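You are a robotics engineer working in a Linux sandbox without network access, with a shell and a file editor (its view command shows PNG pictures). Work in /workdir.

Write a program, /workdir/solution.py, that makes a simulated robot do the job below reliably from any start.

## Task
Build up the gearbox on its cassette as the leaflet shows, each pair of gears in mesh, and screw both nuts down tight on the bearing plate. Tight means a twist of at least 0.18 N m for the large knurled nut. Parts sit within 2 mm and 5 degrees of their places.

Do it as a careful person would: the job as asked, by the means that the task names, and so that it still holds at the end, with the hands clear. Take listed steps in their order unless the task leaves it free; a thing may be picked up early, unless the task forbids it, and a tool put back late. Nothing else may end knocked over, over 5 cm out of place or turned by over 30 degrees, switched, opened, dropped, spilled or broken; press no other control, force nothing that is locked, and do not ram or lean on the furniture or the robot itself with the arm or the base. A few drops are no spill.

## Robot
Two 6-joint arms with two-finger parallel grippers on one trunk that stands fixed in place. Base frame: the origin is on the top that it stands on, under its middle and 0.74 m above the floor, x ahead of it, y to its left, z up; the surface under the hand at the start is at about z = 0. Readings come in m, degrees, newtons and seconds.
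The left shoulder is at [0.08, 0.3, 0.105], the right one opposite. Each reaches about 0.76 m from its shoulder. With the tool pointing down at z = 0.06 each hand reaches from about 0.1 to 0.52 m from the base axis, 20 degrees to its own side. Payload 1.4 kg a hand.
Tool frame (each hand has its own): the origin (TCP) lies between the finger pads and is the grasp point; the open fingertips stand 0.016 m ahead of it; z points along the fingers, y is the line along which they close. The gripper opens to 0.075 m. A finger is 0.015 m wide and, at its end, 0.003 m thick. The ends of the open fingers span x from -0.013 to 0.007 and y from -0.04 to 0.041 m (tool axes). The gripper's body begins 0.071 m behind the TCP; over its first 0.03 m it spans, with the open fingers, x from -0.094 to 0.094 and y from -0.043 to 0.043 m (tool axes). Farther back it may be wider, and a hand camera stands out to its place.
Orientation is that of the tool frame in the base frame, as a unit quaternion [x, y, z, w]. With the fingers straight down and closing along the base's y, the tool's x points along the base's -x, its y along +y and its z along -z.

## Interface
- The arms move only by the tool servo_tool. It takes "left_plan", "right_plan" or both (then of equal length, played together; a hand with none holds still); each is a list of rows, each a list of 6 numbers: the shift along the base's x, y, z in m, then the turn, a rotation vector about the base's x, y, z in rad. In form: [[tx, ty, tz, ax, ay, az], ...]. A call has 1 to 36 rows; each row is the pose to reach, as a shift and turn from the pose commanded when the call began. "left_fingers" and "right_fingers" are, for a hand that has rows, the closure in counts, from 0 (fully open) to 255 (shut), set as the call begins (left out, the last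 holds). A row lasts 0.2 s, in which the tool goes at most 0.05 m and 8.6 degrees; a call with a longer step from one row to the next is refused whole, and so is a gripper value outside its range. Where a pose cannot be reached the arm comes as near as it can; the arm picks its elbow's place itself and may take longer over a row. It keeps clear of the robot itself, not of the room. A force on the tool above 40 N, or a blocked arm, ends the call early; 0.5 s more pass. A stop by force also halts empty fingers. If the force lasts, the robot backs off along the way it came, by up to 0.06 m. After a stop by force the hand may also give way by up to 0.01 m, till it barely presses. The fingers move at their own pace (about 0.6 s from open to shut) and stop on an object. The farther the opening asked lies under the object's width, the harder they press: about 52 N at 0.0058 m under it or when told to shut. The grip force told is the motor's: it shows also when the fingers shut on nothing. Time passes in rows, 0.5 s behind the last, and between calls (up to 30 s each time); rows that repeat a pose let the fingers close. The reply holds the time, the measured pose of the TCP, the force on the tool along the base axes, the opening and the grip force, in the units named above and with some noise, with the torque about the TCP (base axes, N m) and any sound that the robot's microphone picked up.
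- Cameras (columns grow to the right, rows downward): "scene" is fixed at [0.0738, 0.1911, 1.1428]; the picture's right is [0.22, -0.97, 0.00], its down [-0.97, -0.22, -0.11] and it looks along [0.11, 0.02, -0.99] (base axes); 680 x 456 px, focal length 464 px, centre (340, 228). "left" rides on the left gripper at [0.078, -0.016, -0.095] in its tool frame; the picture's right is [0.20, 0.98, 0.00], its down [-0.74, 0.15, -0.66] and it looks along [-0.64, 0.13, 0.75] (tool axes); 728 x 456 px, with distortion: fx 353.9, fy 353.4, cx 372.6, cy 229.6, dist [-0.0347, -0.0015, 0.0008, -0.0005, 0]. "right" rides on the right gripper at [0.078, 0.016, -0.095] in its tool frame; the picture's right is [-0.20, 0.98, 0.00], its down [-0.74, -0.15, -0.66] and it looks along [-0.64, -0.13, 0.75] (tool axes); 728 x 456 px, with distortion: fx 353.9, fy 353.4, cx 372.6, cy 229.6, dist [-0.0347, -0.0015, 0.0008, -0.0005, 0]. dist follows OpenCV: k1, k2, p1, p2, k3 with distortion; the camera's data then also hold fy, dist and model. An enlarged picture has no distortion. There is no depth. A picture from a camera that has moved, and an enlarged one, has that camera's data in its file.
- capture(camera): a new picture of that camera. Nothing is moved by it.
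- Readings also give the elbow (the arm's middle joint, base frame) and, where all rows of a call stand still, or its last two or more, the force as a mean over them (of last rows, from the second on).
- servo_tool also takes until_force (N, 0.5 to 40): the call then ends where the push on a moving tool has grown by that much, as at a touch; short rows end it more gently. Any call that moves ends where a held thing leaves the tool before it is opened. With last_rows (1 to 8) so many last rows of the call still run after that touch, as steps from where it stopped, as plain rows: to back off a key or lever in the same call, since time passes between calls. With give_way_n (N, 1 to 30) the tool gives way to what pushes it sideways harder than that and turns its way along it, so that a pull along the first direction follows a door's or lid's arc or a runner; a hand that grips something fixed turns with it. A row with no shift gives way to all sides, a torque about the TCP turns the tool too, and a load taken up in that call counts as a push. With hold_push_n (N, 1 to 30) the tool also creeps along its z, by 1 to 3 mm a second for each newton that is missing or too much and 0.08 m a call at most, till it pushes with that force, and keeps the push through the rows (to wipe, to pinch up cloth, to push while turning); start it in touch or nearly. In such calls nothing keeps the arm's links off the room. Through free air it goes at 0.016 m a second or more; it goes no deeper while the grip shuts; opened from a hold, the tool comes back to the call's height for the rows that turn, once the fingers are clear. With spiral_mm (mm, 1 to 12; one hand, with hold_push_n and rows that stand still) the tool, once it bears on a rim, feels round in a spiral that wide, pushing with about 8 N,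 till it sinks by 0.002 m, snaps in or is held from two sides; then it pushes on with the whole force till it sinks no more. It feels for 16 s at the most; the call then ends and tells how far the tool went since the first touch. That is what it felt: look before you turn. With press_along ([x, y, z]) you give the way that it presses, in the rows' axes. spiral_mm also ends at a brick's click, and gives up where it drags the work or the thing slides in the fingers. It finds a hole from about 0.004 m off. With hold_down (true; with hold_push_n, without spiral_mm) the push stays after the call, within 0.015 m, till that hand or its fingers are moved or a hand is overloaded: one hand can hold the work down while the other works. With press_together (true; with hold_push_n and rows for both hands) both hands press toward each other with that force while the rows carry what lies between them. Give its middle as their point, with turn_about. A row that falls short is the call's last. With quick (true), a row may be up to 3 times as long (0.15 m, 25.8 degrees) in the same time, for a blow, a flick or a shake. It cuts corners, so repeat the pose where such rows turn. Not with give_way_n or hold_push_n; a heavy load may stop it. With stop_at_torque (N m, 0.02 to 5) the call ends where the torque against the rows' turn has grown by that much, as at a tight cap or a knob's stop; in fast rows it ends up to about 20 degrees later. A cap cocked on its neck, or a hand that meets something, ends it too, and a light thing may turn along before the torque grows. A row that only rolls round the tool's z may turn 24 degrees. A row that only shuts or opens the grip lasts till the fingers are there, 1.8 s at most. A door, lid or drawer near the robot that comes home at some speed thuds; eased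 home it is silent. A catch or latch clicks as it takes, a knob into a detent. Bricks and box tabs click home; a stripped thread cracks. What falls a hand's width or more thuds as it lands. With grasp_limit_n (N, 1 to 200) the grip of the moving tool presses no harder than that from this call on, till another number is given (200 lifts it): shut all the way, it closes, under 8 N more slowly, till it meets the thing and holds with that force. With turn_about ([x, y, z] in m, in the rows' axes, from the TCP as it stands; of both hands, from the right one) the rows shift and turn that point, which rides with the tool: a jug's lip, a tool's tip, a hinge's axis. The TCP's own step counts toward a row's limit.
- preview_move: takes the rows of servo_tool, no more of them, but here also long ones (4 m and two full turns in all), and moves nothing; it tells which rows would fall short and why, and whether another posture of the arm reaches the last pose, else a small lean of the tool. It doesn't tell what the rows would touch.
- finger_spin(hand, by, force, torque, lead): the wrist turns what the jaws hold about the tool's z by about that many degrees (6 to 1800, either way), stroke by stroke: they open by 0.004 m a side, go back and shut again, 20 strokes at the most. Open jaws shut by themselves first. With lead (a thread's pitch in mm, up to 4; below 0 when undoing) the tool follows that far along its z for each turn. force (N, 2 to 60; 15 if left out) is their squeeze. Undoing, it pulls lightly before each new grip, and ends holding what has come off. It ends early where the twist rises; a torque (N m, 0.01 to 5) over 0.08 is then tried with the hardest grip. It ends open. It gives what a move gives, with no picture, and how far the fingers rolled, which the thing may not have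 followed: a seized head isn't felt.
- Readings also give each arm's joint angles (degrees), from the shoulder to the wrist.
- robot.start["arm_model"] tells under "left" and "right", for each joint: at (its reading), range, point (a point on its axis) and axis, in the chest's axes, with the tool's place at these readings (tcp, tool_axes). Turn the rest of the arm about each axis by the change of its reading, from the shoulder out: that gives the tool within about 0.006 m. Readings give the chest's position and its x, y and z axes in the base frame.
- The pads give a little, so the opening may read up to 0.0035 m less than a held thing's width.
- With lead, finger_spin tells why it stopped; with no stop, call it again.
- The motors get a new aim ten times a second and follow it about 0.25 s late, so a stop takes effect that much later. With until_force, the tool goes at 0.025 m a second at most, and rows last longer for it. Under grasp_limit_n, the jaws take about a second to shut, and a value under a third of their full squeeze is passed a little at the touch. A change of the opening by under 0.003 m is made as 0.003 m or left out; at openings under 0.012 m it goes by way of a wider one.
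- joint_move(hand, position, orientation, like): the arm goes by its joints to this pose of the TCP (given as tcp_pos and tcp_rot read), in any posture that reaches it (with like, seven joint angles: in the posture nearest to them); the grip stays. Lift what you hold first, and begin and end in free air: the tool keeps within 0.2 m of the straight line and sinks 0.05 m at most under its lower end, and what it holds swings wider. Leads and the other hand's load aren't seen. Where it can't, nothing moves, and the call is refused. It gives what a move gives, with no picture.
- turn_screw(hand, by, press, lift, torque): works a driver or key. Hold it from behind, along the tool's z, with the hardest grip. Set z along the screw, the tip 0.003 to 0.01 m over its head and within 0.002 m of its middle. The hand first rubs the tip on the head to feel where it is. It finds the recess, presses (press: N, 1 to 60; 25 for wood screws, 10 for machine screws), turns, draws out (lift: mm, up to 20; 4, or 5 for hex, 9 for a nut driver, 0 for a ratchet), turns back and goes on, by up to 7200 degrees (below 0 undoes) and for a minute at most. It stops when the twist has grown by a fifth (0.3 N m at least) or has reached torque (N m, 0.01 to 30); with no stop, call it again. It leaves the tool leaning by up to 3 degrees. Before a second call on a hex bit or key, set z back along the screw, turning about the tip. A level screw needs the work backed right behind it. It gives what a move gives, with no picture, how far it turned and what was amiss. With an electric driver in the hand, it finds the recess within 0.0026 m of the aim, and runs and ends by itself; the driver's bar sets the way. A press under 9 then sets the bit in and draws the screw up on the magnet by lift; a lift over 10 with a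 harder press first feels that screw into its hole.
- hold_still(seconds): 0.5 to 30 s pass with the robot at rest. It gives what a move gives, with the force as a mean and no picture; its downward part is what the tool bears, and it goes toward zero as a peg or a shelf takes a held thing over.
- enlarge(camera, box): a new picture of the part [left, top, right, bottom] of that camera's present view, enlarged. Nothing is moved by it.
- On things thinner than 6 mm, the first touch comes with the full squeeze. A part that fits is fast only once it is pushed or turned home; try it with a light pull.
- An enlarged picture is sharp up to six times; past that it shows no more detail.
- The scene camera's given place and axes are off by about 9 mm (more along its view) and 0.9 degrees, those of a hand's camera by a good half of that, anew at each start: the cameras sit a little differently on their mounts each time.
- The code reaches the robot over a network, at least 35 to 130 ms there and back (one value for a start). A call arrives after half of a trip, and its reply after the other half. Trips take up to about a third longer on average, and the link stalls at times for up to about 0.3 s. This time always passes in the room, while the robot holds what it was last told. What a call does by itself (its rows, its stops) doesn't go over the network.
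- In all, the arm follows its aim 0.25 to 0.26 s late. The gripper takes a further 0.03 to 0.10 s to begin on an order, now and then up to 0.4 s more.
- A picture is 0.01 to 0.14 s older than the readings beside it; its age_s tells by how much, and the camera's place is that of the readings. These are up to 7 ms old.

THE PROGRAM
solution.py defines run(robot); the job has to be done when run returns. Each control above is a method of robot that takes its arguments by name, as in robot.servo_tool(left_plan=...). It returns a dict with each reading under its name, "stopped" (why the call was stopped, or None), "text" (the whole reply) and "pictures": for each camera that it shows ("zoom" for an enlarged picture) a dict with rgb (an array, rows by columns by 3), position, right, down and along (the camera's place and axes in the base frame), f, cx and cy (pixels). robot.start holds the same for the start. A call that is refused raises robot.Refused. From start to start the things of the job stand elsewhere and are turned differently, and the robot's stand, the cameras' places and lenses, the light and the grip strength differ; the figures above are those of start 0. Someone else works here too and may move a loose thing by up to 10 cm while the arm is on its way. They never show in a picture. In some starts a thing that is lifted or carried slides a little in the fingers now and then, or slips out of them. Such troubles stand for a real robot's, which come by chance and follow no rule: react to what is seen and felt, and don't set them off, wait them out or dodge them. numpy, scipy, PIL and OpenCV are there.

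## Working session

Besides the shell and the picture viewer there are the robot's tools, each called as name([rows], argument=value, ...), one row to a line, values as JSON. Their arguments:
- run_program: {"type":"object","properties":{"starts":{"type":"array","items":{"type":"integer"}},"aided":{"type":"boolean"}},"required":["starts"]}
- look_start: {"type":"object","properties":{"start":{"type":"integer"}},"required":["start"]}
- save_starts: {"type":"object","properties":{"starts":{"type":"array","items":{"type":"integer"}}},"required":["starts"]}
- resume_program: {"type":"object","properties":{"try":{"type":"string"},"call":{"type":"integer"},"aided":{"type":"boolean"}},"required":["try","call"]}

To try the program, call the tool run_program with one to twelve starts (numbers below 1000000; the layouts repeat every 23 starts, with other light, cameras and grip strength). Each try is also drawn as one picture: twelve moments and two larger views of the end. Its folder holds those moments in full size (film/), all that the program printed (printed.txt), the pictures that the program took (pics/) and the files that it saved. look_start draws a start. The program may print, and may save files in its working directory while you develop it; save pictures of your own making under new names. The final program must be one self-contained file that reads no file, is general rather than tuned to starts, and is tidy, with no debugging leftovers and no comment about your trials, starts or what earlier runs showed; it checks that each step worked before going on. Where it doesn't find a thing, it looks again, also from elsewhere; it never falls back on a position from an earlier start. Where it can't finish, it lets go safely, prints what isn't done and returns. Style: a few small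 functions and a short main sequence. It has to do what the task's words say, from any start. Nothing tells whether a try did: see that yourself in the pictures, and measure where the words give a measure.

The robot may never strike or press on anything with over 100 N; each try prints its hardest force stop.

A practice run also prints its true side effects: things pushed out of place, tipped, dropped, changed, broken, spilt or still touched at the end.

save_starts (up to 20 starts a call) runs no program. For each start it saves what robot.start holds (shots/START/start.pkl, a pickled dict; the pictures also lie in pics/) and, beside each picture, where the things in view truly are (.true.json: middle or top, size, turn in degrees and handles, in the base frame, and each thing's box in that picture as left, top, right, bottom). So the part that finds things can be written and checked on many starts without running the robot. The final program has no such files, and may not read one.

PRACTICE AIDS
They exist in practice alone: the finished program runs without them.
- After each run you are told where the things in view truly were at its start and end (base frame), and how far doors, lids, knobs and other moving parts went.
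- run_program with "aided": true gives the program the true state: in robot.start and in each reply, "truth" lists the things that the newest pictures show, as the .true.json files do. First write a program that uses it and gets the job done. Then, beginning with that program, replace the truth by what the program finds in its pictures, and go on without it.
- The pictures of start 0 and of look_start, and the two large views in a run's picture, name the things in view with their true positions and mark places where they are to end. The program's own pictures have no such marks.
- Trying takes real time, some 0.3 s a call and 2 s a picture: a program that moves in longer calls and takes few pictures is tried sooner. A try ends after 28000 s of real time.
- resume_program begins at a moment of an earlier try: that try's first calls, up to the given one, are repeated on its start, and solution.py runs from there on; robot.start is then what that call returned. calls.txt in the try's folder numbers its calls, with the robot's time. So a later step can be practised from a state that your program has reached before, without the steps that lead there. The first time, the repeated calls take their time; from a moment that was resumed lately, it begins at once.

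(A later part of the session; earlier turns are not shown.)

```bash
cd /workdir; cat src/f_bench.py src/g_find.py src/x_dev.py
```

```text
from e_plan import *


# ---------------------------------------------------------------- the bench

SIGHTINGS = 11
PARK = np.array([0, -36, 80, 40, 0, 0]) * DEG
PARKED_ARM = Shape(boxes=[(-150, 100, -60, 60, 100, 620), (0, 320, -60, 60, 400, 660)])
CLUTTER = Shape(boxes=[(-100, 900, -1200, 1200, 0, 130)])  # whatever may stand where no one has looked yet
BACKDROP = Shape(boxes=[(-2400, 0, 0, 300, 0, 330)])  # where leaflets may stand


class Bench:
    """The two arms, and what they have seen."""

    def __init__(self, robot):
        self.arms, self.busy = [Arm(robot, 'left'), Arm(robot, 'right')], None
        self.loose, self.assembly, self.cassette = parts_in_order(), CASSETTE, None
        self.furniture, self.span, self.surveyed = [], [], False
        self.dice = np.random.default_rng(0)

    def solids(self, without=None):
        """The shapes and poses of all that has been found."""
        found = [(part.shape, part.pose) for part in self.loose if part is not without]
        return [(shape, W) for shape, W in found + [(self.assembly, self.cassette)] + self.furniture if W is not None]

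    def obstacles(self, arm, without=None, unseen=False):
        """All that an arm has to keep clear of; beyond the job's own things that may be anything."""
        unseen, span = unseen or not self.surveyed, self.span or [0]
        wall, beyond = min(-.38, min(span) - .13, span[0] - .45 if unseen else 0), max(span) + .045
        limits = Shape(boxes=[(-900, 900, -2000, wall / MM, 0, 2000), (150, 900, beyond / MM, 2000, 0, 50)])
        things = [(shape, np.eye(4)) for shape in [TABLE, STAND, limits] + [CLUTTER] * unseen]
        things += [(PARKED_ARM, flat(0, -.3 * arm.side)),
                   (BACKDROP, flat(.44, -1.2 if unseen else beyond + .03, 0, -np.pi / 2) @ LEANING)]
        return things + self.solids(without)

    def record(self, shape, W):
        """Note where a thing of this shape has been seen."""
        twins = [part for part in self.loose if part.shape is shape]
        if twins:
            min(twins, key=lambda part: .02 if part.pose is None else norm(delta(part.pose, W)[:2])).pose = W
            self.span.append(W[1, 3])
        else:
            self.furniture = [thing for thing in self.furniture if norm(delta(thing[1], W)[:2]) > .03] + [(shape, W)]

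    def add(self, part):
        """From now on the part belongs to the assembly."""
        self.loose.remove(part)
        self.assembly = self.assembly.joined(part.shape, part.place[:3, 3])

    def travel(self, arm, goal, opening=None):
        """Bring an arm to a posture, with the other one parked."""
        if self.busy not in (arm, None):
            self.park()
        self.busy, arm.trim = arm, np.zeros(6)
        if arm.play(route(arm, goal, self.obstacles(arm)) + [goal] * 2, opening):
            raise Setback('the %s arm was stopped on its way' % arm.name)

    def park(self):
        if self.busy:
            self.travel(self.busy, PARK)
        self.busy = None


def wake(arm):
    """Measure the camera's mount, then lift the hand out of its first pose and park the arm."""
    arm.find_mount()
    T, axis = arm.tool(), rot([0, 0, arm.q[0]]) @ [0, -1, 0]
    low, high = nudge(T, np.r_[0, 0, .025, .1 * axis]), nudge(T, np.r_[0, 0, .09, .35 * axis])
    way = [arm.joints(X) for X in line(T, low, .01) + line(low, high)]
    back = np.r_[way[-1][0], PARK[1:]]
    arm.play(way + joint_line(arm.side, way[-1], back) + joint_line(arm.side, back, PARK), 0)


def outlooks(bench, arm, points, targets):
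    """Random postures that face one of the targets, and how well each shows each of the points (0 to 1)."""
    postures, base = [], [.06, .3 * arm.side, 0]
    samples = bench.dice.uniform([0, -50, 45, 55, -55, -112], [0, 30, 140, 84, 55, 112], (5000, 6)) * DEG
    for q, target in zip(samples, bench.dice.choice(targets, len(samples)) - base):
        camera = arm.tool(q) @ arm.mount
        ray = camera[:3, :3] @ [bench.dice.uniform(-.6, .6), -.3, 1]
        spot = camera[:3, 3] - ray * camera[2, 3] / ray[2] - base
        q[0] = np.arctan2(target[1], target[0]) - np.arctan2(spot[1], spot[0])
        if ray[2] < -.75 and abs(norm(spot) - norm(target)) < .12 and slack(q) > 4 * DEG and not folded(arm, q):
            postures.append(q)
    cameras = np.reshape([arm.tool(q) @ arm.mount for q in postures], (-1, 4, 4))
    rays = points - cameras[:, None, :3, 3]
    x, y, z = np.einsum('cji,cpj->icp', cameras[:, :3, :3], rays)
    far = norm(rays, axis=2)
    inside = (abs(x) < .9 * z) & (y > -.57 * z) & (y < np.minimum(.6 * abs(x) - .15 * z, .25 * z))
    return np.reshape(postures, (-1, 6)), inside * (3 * (-rays[..., 2] / far - .5)).clip(0, 1) * ((.85 - far) / .4).clip(0, 1)


def visit(bench, arm, postures, merits):
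    """Go to the best of the postures that is clear of everything; gives its index."""
    things = bench.obstacles(arm, unseen=True)
    for i in np.argsort(-merits)[:(merits > 0).sum()]:
        if gaps(arm.balls(postures[i], 0), things).min() > .035:
            bench.travel(arm, postures[i], 0)
            return i
    raise Setback('no place to look from')


def table_cells(x0, x1, y0, y1):
    return lattice(((x1 - x0) / 2, (y1 - y0) / 2, 0), .03) + [(x0 + x1) / 2, (y0 + y1) / 2, 0]


# ---------------------------------------------------------------- the cassette and the calibration

def match_cassette(picture, shape, guesses, reach):
    W = slide([picture], shape, guesses, lattice((reach, reach, 0), .004), .004)
    return fit([picture], shape, W, [.02] * 3 + [.06] * 3, (14, 10, 7, 5, 3.5, 2.5, 1.7, 1.2, 1.2))


def greenness(picture, P):
    r, g, b = sample(picture.rgb, picture.pixels(P)[None])[0].astype(float).T
    return ((g - r) / (g + r + 1)).max()


def spot_cassette(picture):
    """The cassette's pose, if the picture shows its dark red base, its edges and its green band; else None."""
    r, g, b = cv2.GaussianBlur(picture.rgb, (0, 0), 1).astype(float).transpose(2, 0, 1)
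    red = picture.on_plane(np.argwhere((r > 1.35 * g) & (b > .75 * g) & (picture.free > 0))[::20, ::-1], 0)
    band = np.c_[np.full(12, POSTS[1]), np.zeros(12), np.linspace(70, 103, 12)] * MM
    for _ in range(3):
        if len(red) < 20:
            break
        near = norm(red[:, None] - red[::5], axis=2) < .1
        patch = near[:, near.sum(0).argmax()]
        middle, red = red[patch].mean(0), red[~patch]
        W, _, _ = match_cassette(picture, CASSETTE, [flat(*middle, yaw) for yaw in np.arange(0, 360, 10) * DEG], .05)
        for guess in (W, W @ flat(.008, 0, 0, np.pi)):
            W, _, score = match_cassette(picture, CASSETTE, [guess], 0)
            log('spot', round(score, 2), round(greenness(picture, apply(W, band)), 2), W[:3, 3], yaw_of(W) / DEG)  # DEV
            if score > .68 and greenness(picture, apply(W, band)) > .12:
                return W


def find_cassette(bench):
    """Look over the table, with each hand in turn, till one sees the cassette; the nearer arm comes first."""
    for arm in bench.arms * 3:
        cells = table_cells(.15, .45, *sorted([-.06 * arm.side, .48 * arm.side]))
        unseen = np.ones(len(cells))
        for _ in range(3):
            postures, views = outlooks(bench, arm, cells, cells)
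            unseen *= 1 - .8 * views[visit(bench, arm, postures, views @ unseen)]
            W = spot_cassette(arm.look())
            if W is not None:
                bench.cassette, bench.span = flat(W[0, 3], W[1, 3], 0, yaw_of(W)), [W[1, 3]]
                bench.arms.sort(key=lambda arm: -arm.side * W[1, 3])
                return
    raise Setback('the cassette was not found')


def calibrate(bench, arm):
    """Look at the cassette from many postures, and fit the arm's errors to what is seen."""
    tried, pictures = [PARK], []
    while len(arm.sightings) < SIGHTINGS:
        if len(tried) > 25:
            raise Setback('the %s arm could not be calibrated' % arm.name)
        postures, views = outlooks(bench, arm, apply(bench.cassette, CASSETTE.hull()[::9]), [bench.cassette[:3, 3]])
        novelty = norm((postures[:, None] - tried) * [1.5, 2, 1.5, 1, 1.2, .5], axis=2).min(1)
        tried.append(postures[visit(bench, arm, postures, ((views > 0).mean(1) > .7) * views.mean(1) * novelty)])
        pictures.append((arm.q, arm.look()))
        W, _, _ = match_cassette(pictures[-1][1], bench.assembly, [bench.cassette], .05 if len(arm.sightings) < 4 else .016)
        picture = arm.look(apply(W, CASSETTE.middle()), .22)
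        W, info, score = fit([picture], bench.assembly, W, [.02] * 3 + [.06] * 3)
        log('sighting', round(score, 2), arm.q / DEG, mmdeg(delta(W, bench.cassette))); score < .6 and show('cal', picture, (bench.assembly, W))  # DEV
        if score > .55:
            doubt = inv(info + np.eye(6)) + np.diag([.0005] * 3 + [.003] * 3) ** 2
            arm.sightings.append((arm.q, inv(picture.pose) @ W, np.linalg.cholesky(inv(doubt)).T))
            solve_errors(bench, arm, move_cassette=arm is bench.arms[0])
    for q, picture in pictures:
        picture.pose = arm.tool(q) @ arm.mount
    return [picture for _, picture in pictures]


def solve_errors(bench, arm, move_cassette):
    """Least squares for the arm's errors; the first arm also tells where the cassette is."""
    def cassette(x):
        return bench.cassette @ flat(*x[24:26] * .01, 0, x[26] * .01) if move_cassette else bench.cassette

    def misfits(x):
        seen = [root @ delta(arm.tool(q, x[:24] * arm.SPREAD) @ arm.mount @ W, cassette(x)) for q, W, root in arm.sightings]
        return np.concatenate([x[:24], x[24:] / 20, *seen])

    x = least_squares(misfits, np.r_[arm.errors / arm.SPREAD, 0, 0, 0], loss='soft_l1', f_scale=2, ftol=1e-3).x
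    log('  solved', np.sqrt((misfits(x)[27:] ** 2).mean()).round(2), x[:24].round(1))  # DEV
    arm.errors, bench.cassette = x[:24] * arm.SPREAD, cassette(x)
from f_bench import *


# ---------------------------------------------------------------- finding the parts

def find_leaflet(bench, pictures):
    guesses = [bench.cassette @ flat(0, .22, 0, yaw * DEG) @ LEANING for yaw in range(-6, 7, 2)]
    W = slide(pictures, LEAFLET, guesses, lattice((.04, .14, 0), .004), .004)
    W, _, score = fit(pictures, LEAFLET, W, [.01, .01, .001, .003, .01, .03], (5, 3.5, 2.5, 2))
    log('leaflet', score, W[:3, 3])  # DEV
    bench.furniture.append((LEAFLET, W) if score > .5 else (BACKDROP, guesses[3] @ flat(1.2, 0)))


def blobs(bench, picture):
    """What stands out from the table and is not known yet, as rectangles on it: (pose, length and breadth)."""
    for shape, W in bench.solids() + [(STAND, np.eye(4))]:
        for piece in shape.pieces():
            picture.blank(apply(W, piece), 11)
    strong = (norm(np.dstack(picture.slopes(1)), axis=2) > .2) & (picture.free > 0)
    strong = cv2.morphologyEx(strong.astype(np.uint8), cv2.MORPH_CLOSE, np.ones((3, 3)))
    for patch in cv2.findContours(strong, cv2.RETR_EXTERNAL, cv2.CHAIN_APPROX_NONE)[0]:
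        (x, y), sides, angle = cv2.minAreaRect(picture.on_plane(patch[:, 0], .01)[:, :2].astype(np.float32))
        if min(sides) > .015 and max(sides) < .3 and -.05 < x < .65 and abs(y - bench.cassette[1, 3]) < .55:
            yield flat(x, y, 0, (angle + 90 * (sides[1] > sides[0])) * DEG), np.sort(sides)[::-1]


def coloured(picture, shape, W):
    """Whether the shape's marks have their colours in the picture."""
    pixels = picture.rgb[picture.free > 0][::20] + 1.
    wood = pixels[(pixels[:, 0] > pixels[:, 1]) & (pixels[:, 1] > 1.1 * pixels[:, 2])]
    for P, colour in shape.marks:
        P = apply(W, P[~shape.hides(P, (inv(W) @ picture.pose)[:3, 3])])
        if not len(wood) or not len(P) or not picture.sees(P).any():
            return False
        seen = sample(picture.rgb, picture.pixels(P[picture.sees(P)])[None])[0] + 1.
        r, g, b = np.log(np.median(seen, 0) / np.median(wood, 0))
        if (abs(np.subtract([r - g, b - g, g], COLOUR[colour])) > [.42, .65, .75]).any():
            return False
    return True


def locate(picture, shape, guesses, moves, step):
    """The likeliest pose of a loose thing among the shifted guesses, and a score from 0 to 1 for it."""
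    W = slide([picture], shape, guesses, moves, step)
    turns = [0] if len(free_yaws(shape, W)) > 2 else np.arange(-6, 7, 2) * DEG
    if len(turns) > 1:
        W = slide([picture], shape, [nudge(W, [0, 0, 0, 0, 0, turn]) for turn in turns], lattice((.007, .007, 0), .001))
    W, _, score = fit([picture], shape, W, [.005, .005, .003, .005, .005, max(turns) + 1e-5], (7, 5, 3.5, 2.5, 1.7, 1.2, 1.2))
    in_view = len(picture.edges(shape, W)[0]) > .6 * len(picture.edges(shape, W, all_over=True)[0])
    return W, score * (in_view and coloured(picture, shape, W))


def identify(picture, shapes, rectangle, sides):
    """The things that a picture shows in a rectangle on the table, as shapes and poses."""
    options, found = [], []
    for shape in shapes:
        for rest in shape.rests:
            size = np.ptp(apply(rest, shape.hull()), axis=0)[:2]
            if (sides > .6 * size).all():
                turns, step = ([0], .0015) if len(free_yaws(shape, rest)) > 2 else (np.arange(0, 360, 10) * DEG, .003)
                moves = lattice((*(sides - size).clip(0) / 2 + .009, 0), max(step, sides.prod() ** .5 / 100))
                guesses = [spun(rectangle, turn) @ rest for turn in turns]
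                options.append((shape, *locate(picture, shape, guesses, moves @ rectangle[:3, :3].T, step)))
    for shape, W, score in sorted(options, key=lambda option: -option[2]):
        taken = [other.distance(apply(inv(V) @ W, shape.hull())).min() == 0 for other, V in found if other is not BLOCK]
        if score > .55 and not any(taken[:len(taken) * (shape is not BLOCK)]):
            found.append((shape, W))
            log('  identified', NAMES(shape), round(score, 2), W[:3, 3] * 1e3, round(W[2, 2], 2))  # DEV
    return found


def notice(bench, arm, more=()):
    """Take a closer look at all that the hand's camera shows and that is not known yet."""
    shapes = list(dict.fromkeys(part.shape for part in bench.loose)) + [BLOCK]
    for rectangle, sides in [*blobs(bench, arm.look()), *more]:
        picture = arm.look(rectangle[:3, 3] + [0, 0, .01], sides[0] + .03, [(bench.assembly, bench.cassette)])
        for shape, W in identify(picture, shapes, rectangle, sides):
            bench.record(shape, W)


def look_at(arm, shape, W, screens=(), margin=.03):
    return arm.look(apply(W, shape.middle()), shape.size().max() + margin, screens)


def sight_assembly(bench, arm):
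    """Where the assembly is as this hand sees it from here."""
    picture = arm.look(screens=[(arm.load[0].shape, arm.tool() @ arm.load[1])] if arm.load else [])
    W, _, score = fit([picture], bench.assembly, bench.cassette, [.003] * 3 + [.005] * 3, (10, 7, 5, 3.5, 2.5, 1.7, 1.2, 1.2))
    log('assembly', round(score, 2), mmdeg(delta(W, bench.cassette))); show('assembly', picture, (bench.assembly, W))  # DEV
    return W if score > .35 else bench.cassette


def check_seat(bench, arm, part):
    """Look whether a part is on the assembly; gives how far above its place it is, or None."""
    cassette = sight_assembly(bench, arm)
    goal = cassette @ part.place
    picture = look_at(arm, part.shape, goal, [(bench.assembly, cassette)])
    W = slide([picture], part.shape, [goal], lattice((0, 0, .006), .0005) + [0, 0, .005], .0005)
    W, _, score = fit([picture], part.shape, W, [.0005, .0005, .003, .015, .015, .005])
    log('seat', part.name, round(score, 2), mmdeg(delta(W, goal))); show('seat', picture, (part.shape, W))  # DEV
    if score > .4:
        part.pose = bench.cassette @ inv(cassette) @ W
        return delta(W, goal)[2]


def search(bench, wanted, near=None):
    """Look over the table, first near a given point, till the wanted parts are found."""
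    y = bench.cassette[1, 3]
    cells = table_cells(0, .56, y - .48, y + .48)
    interest = np.ones(len(cells)) if near is None else 1 / (1 + (norm((cells - near)[:, :2], axis=1) / .08) ** 3)
    for count, arm in enumerate([bench.arms[0]] * 12 + [bench.arms[1]] * 4 + [bench.arms[0]] * 6):
        if all(part.pose is not None for part in wanted):
            return
        calibrate(bench, arm)
        postures, views = outlooks(bench, arm, cells, bench.dice.choice(cells, 500, p=interest / interest.sum()))
        interest *= 1 - .85 * views[visit(bench, arm, postures, views @ interest)]
        log('view', count, arm.q / DEG)  # DEV
        cassette_in_view = arm.look().sees(bench.cassette[None, :3, 3]).all()
        if cassette_in_view and bench.surveyed:
            check_seat(bench, arm, wanted[0])
        notice(bench, arm, [(bench.cassette, CASSETTE.size()[:2])] * (cassette_in_view and count > 3))
from d_arm import *
import pickle, time
np.set_printoptions(precision=2, suppress=True, linewidth=170)
LOGF = open('log.txt', 'w')
def log(*a):
    print(*a, file=LOGF); LOGF.flush()
def say(*a):
    print(*a); log(*a)
def trace(arm, options=None):
    r = arm.reply
    extra = [l for l in r['text'].split('\n') if not l.startswith(('left_', 'right_', 'chest', 't:', 'truth', 'left joints', 'right joints'))]
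    log('  t%.1f' % r['t'], arm.name[0], arm.tool()[:3, 3] * 1e3, 'err', mmdeg(delta(arm.reading, arm.aim)), 'F', arm.force, 'w%.1f' % (arm.width * 1e3),
        'g', r[arm.name + '_grip_force'], options or '', ' | '.join(extra)[:400])
def mmdeg(d): return np.r_[d[:3] * 1e3, d[3:] / DEG]
SHOTS = [0]
def show(tag, picture, *items):
    im = picture.rgb[..., ::-1].copy(); im[picture.free == 0] //= 2
    for k, (shape, W) in enumerate(items):
        for p in picture.edges(shape, W)[1]: cv2.circle(im, (int(round(p[0])), int(round(p[1]))), 1, [(0, 255, 0), (255, 255, 0), (255, 0, 255)][k % 3], -1)
    SHOTS[0] += 1; cv2.putText(im, '%d %s' % (SHOTS[0], tag), (6, 20), 0, .6, (0, 255, 255), 2)
    cv2.imwrite('v%03d_%s.jpg' % (SHOTS[0], tag.replace(' ', '_')), im)
KEPT = []
TAG = ['']
def keep(arm, picture, at, size):
    KEPT.append(dict(n=len(KEPT) + 1, tag=TAG[0], arm=arm.name, q=arm.q, width=arm.width, pose=picture.pose, at=at, size=size, free=cv2.imencode('.png', picture.free)[1]))
    picture.n = len(KEPT)
def dump(name='kept.pkl', **more):
    pickle.dump((KEPT, more), open(name, 'wb'))
def NAMES(shape):
    for n in ('BEARING', 'INPUT_SHAFT', 'OUTPUT_SHAFT', 'PLATE', 'NUT', 'BLOCK'):
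        if globals()[n] is shape: return n
    return shape.marks[0][1] + ('IN' if shape.round[0, 2] < .013 else 'OUT')
```

```bash
cd /workdir; cat src/t_common.py src/t_3.py src/t_4.py src/t_6.py; cat dev/h.py; cat mont.py; ls runs | tail -20
```

```text
from e_plan import *
LEAF=Shape(boxes=[(-210,210,0,6,0,330)])
def setup(truth,off):
    parts=parts_in_order(); pool=list(truth); fixed=[]
    for p in parts:
        t=[t for t in pool if all(w in t['name'].split() for w in p.name.split()) and not(p.name=='bearing' and 'plate' in t['name'])][0]; pool.remove(t)
        p.pose=flat(t['centre'][0]+off[0],t['centre'][1]+off[1],t['foot_top_z'][0],t['yaw']*DEG)
        if p.name=='plate': p.pose=p.pose@flat(-.004,0)
    for t in pool:
        W=flat(t['centre'][0]+off[0],t['centre'][1]+off[1],0,t['yaw']*DEG)
        if t['name']=='shaft block': fixed.append((BLOCK,W))
        if t['name']=='gearbox leaflet': fixed.append((LEAF,W@pose(rot([-.62,0,0]),[0,-.0965,0])))
    return parts,fixed
def rise(a):
    T=a.tool(); ax=rot([0,0,a.q[0]])@[0,-1,0]
    A=nudge(T,np.r_[0,0,.025,ax*.1]); B=nudge(T,np.r_[0,0,.09,ax*.35])
    a.follow(line(T,A,.01)+line(A,B)); a.play(joint_line(a.side,a.goal,np.radians([0,-35,108,78,0,0])))
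def mid(part,W): return apply(W,np.array([0,0,height(part.shape)/2]))
def size(part): return np.ptp(part.shape.hull(),axis=0).max()+.03
def pick(a,p,lean,yaw,things):
    G=grasp(p,yaw,lean); lift=pick_lift(p)
    a.play(route(a,a.joints(raised(p.pose@G,lift)),things+[(p.shape,p.pose)]),p.width+OPEN_BY); a.play([a.goal]*2)
    pic=a.look(mid(p,p.pose),size(p)+.02)
    W=slide(pic,p.shape,p.pose,lattice((.012,.012,0),.001))
    W,H,sc=fit([pic],p.shape,W,[.005,.005,.0007,.003,.003,.1 if p.shape is PLATE else 1e-5]); show('pick '+p.name,pic,(p.shape,W))
    log('found',p.name,round(sc,2),mmdeg(delta(W,p.pose)))
    p.pose=flat(*W[:3,3],yaw_of(W)); T=p.pose@G
    a.go(raised(T,lift)); a.settle(T,(.01,.004)); log('at grasp',mmdeg(delta(a.tool(),T)))
    a.wait(5,0); H0=inv(a.tool())@p.pose; a.go(raised(T,lift)); a.load=(p,H0)
def inhand(a,p,H0,tag='hand'):
    T=a.tool(); pic=a.look(mid(p,T@H0),size(p)); R=T[:3,:3]; B=np.kron(np.eye(2),R)
    cov=B@np.diag(np.square([.002,.0007,.002,.015,.05,.02 if p.shape is PLATE else 1e-3]))@B.T
    W,H,sc=fit([pic],p.shape,T@H0,cov); show(tag+' '+p.name,pic,(p.shape,W))
    log('in hand',round(sc,2),mmdeg(delta(inv(T)@W,H0))); return inv(T)@W
def local(a,K,others):
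    pic=a.look(); pic.screens=others+([(a.load[0].shape,a.tool()@a.load[1])] if a.load else [])
    W,H,sc=fit([pic],CASSETTE,K,[.002,.002,.002,.004,.004,.004],(5,3.5,2.5,1.7,1.2,1.2)); show('cassette',pic,(CASSETTE,W)); log('cassette',round(sc,2),mmdeg(delta(W,K)))
    return W
def begin(robot):
    import json
    resumed='left' not in robot.start.get('pictures',{})
    if resumed:
        st=pickle.load(open('/workdir/shots/7/start.pkl','rb')); now=robot.hold_still(seconds=.5); robot.start=st
    a=Arm(robot,'left'); a.other=Arm(robot,'right')
    if resumed: a.read(now); a.relax(); a.other.read(now); a.other.relax()
    x,a.mount=pickle.load(open('/workdir/dev/cal7.pkl','rb')); a.errors=x[:24]; K=flat(*x[24:26],0,x[26])
    truth=json.load(open('/workdir/shots/7/pics/000_scene.true.json'))
    if isinstance(truth,dict): truth=truth['things']
    parts,fixed=setup(truth,(-.0105,.004)); fixed+=[(CASSETTE,K),(STAND,np.eye(4))]
    return a,K,parts,fixed
def turned(T,W,ang): return W@flat(0,0,0,ang)@inv(W)@T
def tops(a,K2,done,tag='tops'):
    out=[]
    for nm,sh in (('input',INPUT_SHAFT),('output',OUTPUT_SHAFT)):
        W0=K2@flat(SEAT[nm]*MM,0,SHAFT_FOOT*MM); pic=a.look(apply(W0,np.array([0,0,.1])),.05)
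        pic.screens=[d for d in done if d[0] is not sh]+[(CASSETTE,K2)]+([(a.load[0].shape,a.tool()@a.load[1])] if a.load else [])
        W,H,sc=fit([pic],sh,W0,[.0005,.0005,.0005,.02,.02,1e-5]); show(tag,pic,(sh,W))
        d=apply(inv(W0)@W,np.array([0,0,.109]))*1e3; log('top',nm,round(sc,2),d); out.append(W)
    return out
def run(robot):
    a,K,parts,fixed=begin(robot); done=[]; FIRST=6
    rise(a.other); a.other.play(joint_line(-1,a.other.aimed(),np.radians([-40,-30,70,88,0,0])))
    for p in parts[:FIRST]: p.pose=K@p.place; done.append((p.shape,p.pose))
    for p in parts[FIRST:12]:
        log('=====',p.name)
        things=fixed+[(o.shape,o.pose) for o in parts if o is not p]; lift=place_lift(p)
        c,lean,y0,y1=plan_carry(a,p,raised(K@p.place,p.short),lift,things); log('plan',c,lean/DEG,y0/DEG,y1/DEG)
        pick(a,p,lean,y0,things)
        H=inhand(a,p,a.load[1]@flat(0,0,0,y0-y1)); a.load=(p,H)
        a.play(route(a,a.joints(raised(K@p.place@inv(H),p.entry+.012)),things)); a.play([a.aimed()]*2)
        if a.width<p.width-.005: return
        H=inhand(a,p,H); a.load=(p,H); K2=local(a,K,done); tops(a,K2,done)
        G=K2@p.place; T=G@inv(H); a.settle(raised(T,p.entry+.003)); log('above',mmdeg(delta(a.tool(),T)))
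        if 'input' in p.name:
            why=a.go(raised(T,.004),step=.004,until_force=15); log('down',why,mmdeg(delta(a.tool(),T)))
            if not why:
                way=[turned(raised(T,z*MM),G,t*DEG) for z,t in ((2,4),(0,8),(-1,8),(-2,2),(-3,-4),(-4,-8),(-5,-8),(-6,-2),(-7,4),(-8,4),(-8,-2),(-8,0))]
                why=a.follow(way)
        else: why=a.go(raised(T,-.010),step=.003,until_force=15)
        log('down',why,mmdeg(delta(a.tool(),T)))
        if delta(a.tool(),T)[2]>.0035+p.short:
            inhand(a,p,H,'stuck'); return
        a.relax(); a.grip(p.width+RELEASE_BY); a.load=None; a.go(raised(T,lift+.005)); a.play([a.aimed()]*2)
        p.pose=K@p.place; pic=a.look(mid(p,p.pose),size(p)); pic.screens=done+[(CASSETTE,K2)]
        W,_,sc=fit([pic],p.shape,K2@p.place,[.002,.002,.004,.02,.02,1e-5]); show('placed',pic,(p.shape,W)); log('placed',round(sc,2),mmdeg(delta(W,K2@p.place)))
        done.append((p.shape,p.pose))
def run(robot):
    a,K,parts,fixed=begin(robot); done=[]; FIRST=12
    for p in parts[:FIRST]: p.pose=K@p.place; done.append((p.shape,p.pose))
    for p in parts[FIRST:13]:
        log('=====',p.name)
        things=fixed+[(o.shape,o.pose) for o in parts if o is not p]; lift=place_lift(p)
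        c,lean,y1,ang=plan_stroke(a,p,K@p.place,things); log('stroke',c,lean/DEG,y1/DEG,ang/DEG)
        c,y0=best_grasp(a,p,p.pose,lean,np.arange(0,360,8)*DEG,pick_lift(p),p.width+OPEN_BY,things)
        pick(a,p,lean,y0,things)
        H=inhand(a,p,a.load[1]@flat(0,0,0,y0-y1)); a.load=(p,H)
        a.play(route(a,a.joints(raised(K@p.place@inv(H),p.entry+.012)),things)); a.wait()
        if a.width<p.width-.005: return
        H=inhand(a,p,H); a.load=(p,H)
        pic=a.look(); pic.screens=[(p.shape,a.tool()@H)]; P0=K@parts[11].place
        P,_,sc=fit([pic],PLATE,P0,[.002,.002,.002,.004,.004,.004],(5,3.5,2.5,1.7,1.2,1.2)); show('plate',pic,(PLATE,P)); log('plate',sc,mmdeg(delta(P,P0)))
        G=P@inv(parts[11].place)@p.place; T=G@inv(H); a.settle(raised(T,p.entry+.001)); log('above',mmdeg(delta(a.tool(),T)))
        why=a.go(raised(T,p.entry-.004),step=.002); log('down',why,mmdeg(delta(a.tool(),T)))
        H=inhand(a,p,H,'down'); a.load=None; h=.0065
        for k in range(16):
            arc=[raised(G,h-.002)@flat(0,0,0,-t)@inv(H) for t in np.linspace(0,ang,26)]
            t0=a.reply['left_torque']; why=a.follow(arc[1:],stop_at_torque=.25); log('stroke',k,why,t0,a.reply['left_torque'],mmdeg(delta(a.tool(),arc[-1])))
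            pic=a.look(mid(p,G),.05); pic.screens=[(PLATE,P)]; W,_,sc=fit([pic],NUT,raised(G,h),[.001,.001,.003,.01,.01,1e-5]); show('nut',pic,(NUT,W)); log('nut',sc,mmdeg(delta(W,G)))
            h=delta(W,G)[2]
            if why and h<.002: break
            H=inv(grasp(p,y1,lean)); turned=yaw_of(inv(G)@a.tool()@H)%(2*np.pi)-2*np.pi; turned=0 if turned<-5.5 else turned
            a.wait(3,p.width+.014)
            a.follow([raised(G,h+.001)@flat(0,0,0,t)@inv(H) for t in np.linspace(turned,0,int(-turned/.105)+2)[1:]]); log('back',mmdeg(delta(a.tool(),raised(G,h+.001)@inv(H))))
            a.wait(4,0)
def run(robot):
    bench=Bench(robot)
    try:
        for arm in bench.arms: wake(arm)
        TAG[0]='search'; find_cassette(bench); arm=bench.by_nearness(bench.cassette[:3,3])[0]; TAG[0]='cal'; calibrate(bench,arm)
        K=bench.cassette; say('K',K[:2,3]*1e3,round(yaw_of(K)/DEG,1),arm.reply['t'],round(time.process_time()),len(arm.sightings))
        cells=table_cells(0,.5,K[1,3]-.47,K[1,3]+.47); unseen=np.ones(len(cells))
        for k in range(7):
            postures,views=outlooks(bench,arm,cells,cells); unseen*=1-.9*views[visit(bench,arm,postures,views@unseen)]
            TAG[0]='survey'; pic=arm.look(); log('unseen',unseen.mean(),arm.q/DEG)
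            for blob in blobs(bench,pic):
                TAG[0]='blob'; arm.look(np.r_[blob[0],.01],blob[1]+.03); KEPT[-1]['blob']=blob
    except Setback as e: say('SETBACK',e)
    finally: dump(K=bench.cassette,arms=[(a.errors,a.mount,a.sightings) for a in bench.arms])
import sys,os,pickle,time
sys.path.insert(0,'/workdir')
import build,glob
def load(extra=()):
    core=sorted(os.path.basename(f) for f in glob.glob('/workdir/src/[a-m]_*.py'))
    os.makedirs('/tmp/off',exist_ok=True); os.chdir('/tmp/off')
    build.build(core+['x_dev.py']+list(extra),out='/tmp/off/sol.py')
    sys.path.insert(0,'/tmp/off')
    import sol
    return sol
class Fake:
    def __init__(s,n): s.start=pickle.load(open('/workdir/shots/%d/start.pkl'%n,'rb'))
import cv2,json,numpy as np
def kept(S,run):
    K,more=pickle.load(open('/workdir/runs/%s/kept.pkl'%run,'rb'))
    files=sorted(glob.glob('/workdir/runs/%s/pics/*_zoom.png'%run))
    for k in K: k['file']=files[k['n']-1]
    return K,more
def pic(S,k):
    j=json.load(open(k['file'][:-3]+'json')); j['rgb']=cv2.imread(k['file'])[...,::-1].copy()
    p=S.Picture(j); p.pose=k['pose']; p.free=cv2.imdecode(k['free'],0); return p
RUNS=['028_start4','028_start16','029_start3','029_start8','029_start13','029_start21','029_start35','029_start38']
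TRUTH=pickle.load(open('/workdir/dev/truths.pkl','rb'))
def bench_of(S,run):
    K,more=kept(S,run); n=int(run.split('start')[1]); b=S.Bench(Fake(n)); b.cassette=more['K']
    for a,(e,m,s) in zip(b.arms,more['arms']): a.errors,a.mount,a.sightings=e,m,s
    arms={a.name:a for a in b.arms}
    for k in K: k['pose']=arms[k['arm']].tool(k['q'])@arms[k['arm']].mount
    return b,K,TRUTH[n%23]
import cv2,numpy as np,sys
def montage(files,out,cols=3,scale=1.0,label=True):
    ims=[]
    for f in files:
        im=cv2.imread(f) if isinstance(f,str) else f.copy()
        if scale!=1: im=cv2.resize(im,None,fx=scale,fy=scale,interpolation=cv2.INTER_AREA if scale<1 else cv2.INTER_CUBIC)
        if label and isinstance(f,str): cv2.putText(im,f.split('/')[-1][:-4],(5,15),0,0.5,(0,255,0),1)
        ims.append(im)
    h=max(i.shape[0] for i in ims); w=max(i.shape[1] for i in ims)
    rows=(len(ims)+cols-1)//cols
    m=np.zeros((rows*h,cols*w,3),np.uint8)
    for i,im in enumerate(ims): m[i//cols*h:i//cols*h+im.shape[0],i%cols*w:i%cols*w+im.shape[1]]=im
    cv2.imwrite(out,m)
if __name__=='__main__':
    montage(sys.argv[4:],sys.argv[1],int(sys.argv[2]),float(sys.argv[3]))
025_start30
025_start7
026_start16
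026_start7
027_start0
027_start1
027_start13
027_start16
027_start2
027_start3
027_start4
027_start8
028_start16
028_start4
029_start13
029_start21
029_start3
029_start35
029_start38
029_start8
```

View /workdir/start0/pics/000_scene.png

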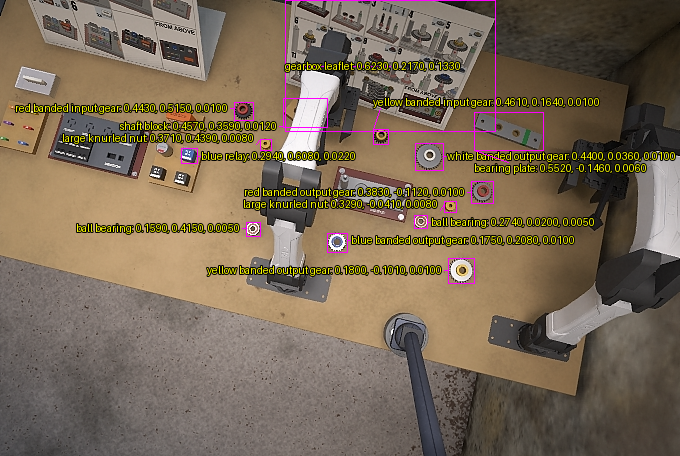

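```bash
cd /workdir; ls runs/022*; grep -E "^(stroke|nut|down|above|back)" runs/022*/log.txt | tail -22; tail -8 runs/022*/log.txt | cut -c1-420; cat dev/p3.py | head -40
```

```text
calls.txt
film
film.png
log.txt
pics
printed.txt
solution.py
v001_pick_nut.jpg
v002_hand_nut.jpg
v003_hand_nut.jpg
v004_plate.jpg
v005_down_nut.jpg
v006_nut.jpg
v007_nut.jpg
v008_nut.jpg
v009_nut.jpg
v010_nut.jpg
v011_nut.jpg
v012_nut.jpg
v013_nut.jpg
v014_nut.jpg
v015_nut.jpg
v016_nut.jpg
v017_nut.jpg
v018_nut.jpg
nut 0.5239075651053028 [-0.29 -2.14  4.   -0.08 -0.04  0.  ]
back [-1.02 -0.01  2.47 -0.27 -0.33 -0.36]
stroke 6 None [0.15, 0.05, -0.06] [0.01, 0.4, 0.09] [-0.35 -1.34  4.67 -1.03 -0.29  0.51]
nut 0.3093982398454633 [-0.47 -0.25  5.57 -0.03 -0.27  0.  ]
back [-0.44  0.06  2.49 -0.42 -0.27 -0.2 ]
stroke 7 None [0.03, 0.07, -0.04] [-0.06, 0.4, 0.03] [-0.36 -1.75  4.79 -1.18 -0.12  0.52]
nut 0.35339065988764556 [-0.3  -0.77  4.67  0.35 -0.08 -0.  ]
back [-0.74 -0.32  3.55 -0.43 -0.52 -0.46]
stroke 8 None [0.07, -0.01, -0.01] [0.1, 0.36, 0.07] [-0.46 -1.84  5.56 -1.19 -0.27  0.19]
nut 0.37982092558700636 [-0.09 -0.76  4.05  0.45 -0.17 -0.  ]
back [-0.81 -0.8   2.57 -0.31 -0.49  0.  ]
stroke 9 None [0.08, -0.02, -0.03] [-0.02, 0.42, 0.08] [-0.46 -1.33  4.5  -1.05 -0.46  0.68]
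nut 0.3901919639645684 [-0.35 -1.06  3.13  0.47  0.02 -0.  ]
back [-0.72 -0.61  2.8  -0.53 -0.31 -0.46]
stroke 10 None [-0.05, -0.1, -0.06] [-0.06, 0.34, 0.06] [-0.25 -1.43  4.64 -1.04 -0.3   0.59]
nut 0.5002431610752127 [-0.16 -2.25  1.58 -0.   -0.06 -0.  ]
back [-0.21 -0.5   2.88 -0.27 -0.32 -0.46]
stroke 11 None [-0.01, 0.07, -0.04] [-0.08, -0.11, 0.08] [-0.43 -1.43  4.42 -1.    0.02  0.84]
nut 0.5244842770581667 [-0.41 -2.42  0.89 -0.03 -0.01 -0.  ]
back [-0.72 -0.4   2.74 -0.37 -0.38 -0.2 ]
stroke 12 stopped in row 24 (left hand): the torque grew by the amount asked; the commanded pose is now the measured one [0.14, 0.11, -0.07] [-0.02, 0.11, -0.01] [-0.41 -1.05  4.64 -1.19 -0.08 13.18]
nut 0.4136231285886196 [-0.02 -1.55  0.41  0.   -0.06  0.  ]
  t595.5 l [300.25 179.55 140.08] err [ 0.17  0.8  -0.8   0.    0.51  0.99] F [ 1.6 -1.   1.6] w37.8 g 0.1 {'left_fingers': 127} 
  t601.0 l [300.9  179.   142.68] err [-0.18 -0.6  -1.22  0.35  0.28 -0.77] F [ 2.  -1.   2.1] w37.8 g 0.0  
back [-0.72 -0.4   2.74 -0.37 -0.38 -0.2 ]
  t602.6 l [301.49 178.3  142.83] err [ 0.42 -1.3  -1.02  0.14  0.19 -0.66] F [ 2.6 -2.2  0.9] w23.4 g 54.2 {'left_fingers': 255} 
  t608.5 l [301.45 179.02 141.58] err [ 1.67  0.31  1.39 -0.45  1.15 13.46] F [-0.3 -0.4 -0.2] w23.4 g 53.9 {'stop_at_torque': 0.25} stopped in row 24 (left hand): the torque grew by the amount asked; the commanded pose is now the measured one
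  t609.3 l [301.64 179.22 141.58] err [0.2 0.2 0.  0.  0.  0. ] F [0.9 0.5 0.7] w23.4 g 54.0 relax 
stroke 12 stopped in row 24 (left hand): the torque grew by the amount asked; the commanded pose is now the measured one [0.14, 0.11, -0.07] [-0.02, 0.11, -0.01] [-0.41 -1.05  4.64 -1.19 -0.08 13.18]
nut 0.4136231285886196 [-0.02 -1.55  0.41  0.   -0.06  0.  ]
import sys; sys.path[:0]=['../src','..']
from e_plan import *
import pickle,time,json,glob
np.set_printoptions(precision=2,suppress=True,linewidth=170)
st=pickle.load(open('../shots/7/start.pkl','rb'))
class R: start=st
arms=[Arm(R,'left'),Arm(R,'right')]
T={}
for s in range(40):
    for f in glob.glob(f'../shots/{s}/pics/*.true.json'):
        t=json.load(open(f)); t=t['things'] if isinstance(t,dict) else t
        for x in t:
            l=T.setdefault(s%23,[])
            if not any(y['name']==x['name'] and norm(np.subtract(y['centre'],x['centre']))<.01 for y in l): l.append(x)
pickle.dump(T,open('truths.pkl','wb'))
LEAF=Shape(boxes=[(-210,210,0,6,0,330)])
for k in range(23):
    pool=list(T[k]); lf=[x for x in pool if x['name']=='gearbox leaflet']
    if not lf: print(k,'no leaflet'); continue
    L=flat(*lf[0]['centre'][:2],0,lf[0]['yaw']*DEG); K=L@flat(0,-.319); parts=parts_in_order()
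    fixed=[(LEAF,L@pose(rot([-.62,0,0]),[0,-.0965,0])),(CASSETTE,K),(STAND,np.eye(4))]+[(BLOCK,flat(*x['centre'][:2],0,x['yaw']*DEG)) for x in pool if x['name']=='shaft block']
    for p in parts:
        t=[t for t in pool if all(w in t['name'].split() for w in p.name.split()) and not(p.name=='bearing' and 'plate' in t['name'])]
        if t: t=t[0]; pool.remove(t); p.pose=flat(*t['centre'][:2],t['foot_top_z'][0],t['yaw']*DEG)@flat(-.004*(p.name=='plate'),0)
    a=arms[int(K[1,3]<0)]; out=[]; t0=time.time()
    for p in parts:
        if p.pose is not None:
            things=fixed+[(o.shape,o.pose) for o in parts if o is not p and o.pose is not None]
            c,lean,*_=plan_carry(a,p,raised(K@p.place,p.short),place_lift(p),things); out.append('%.1f/%d'%(c,round(lean/DEG)) if lean is not None else '#####')
        else: out.append('?')
        p.pose=K@p.place
    print(k,K[:2,3],' '.join('%7s'%o for o in out),round(time.time()-t0),flush=True)
```

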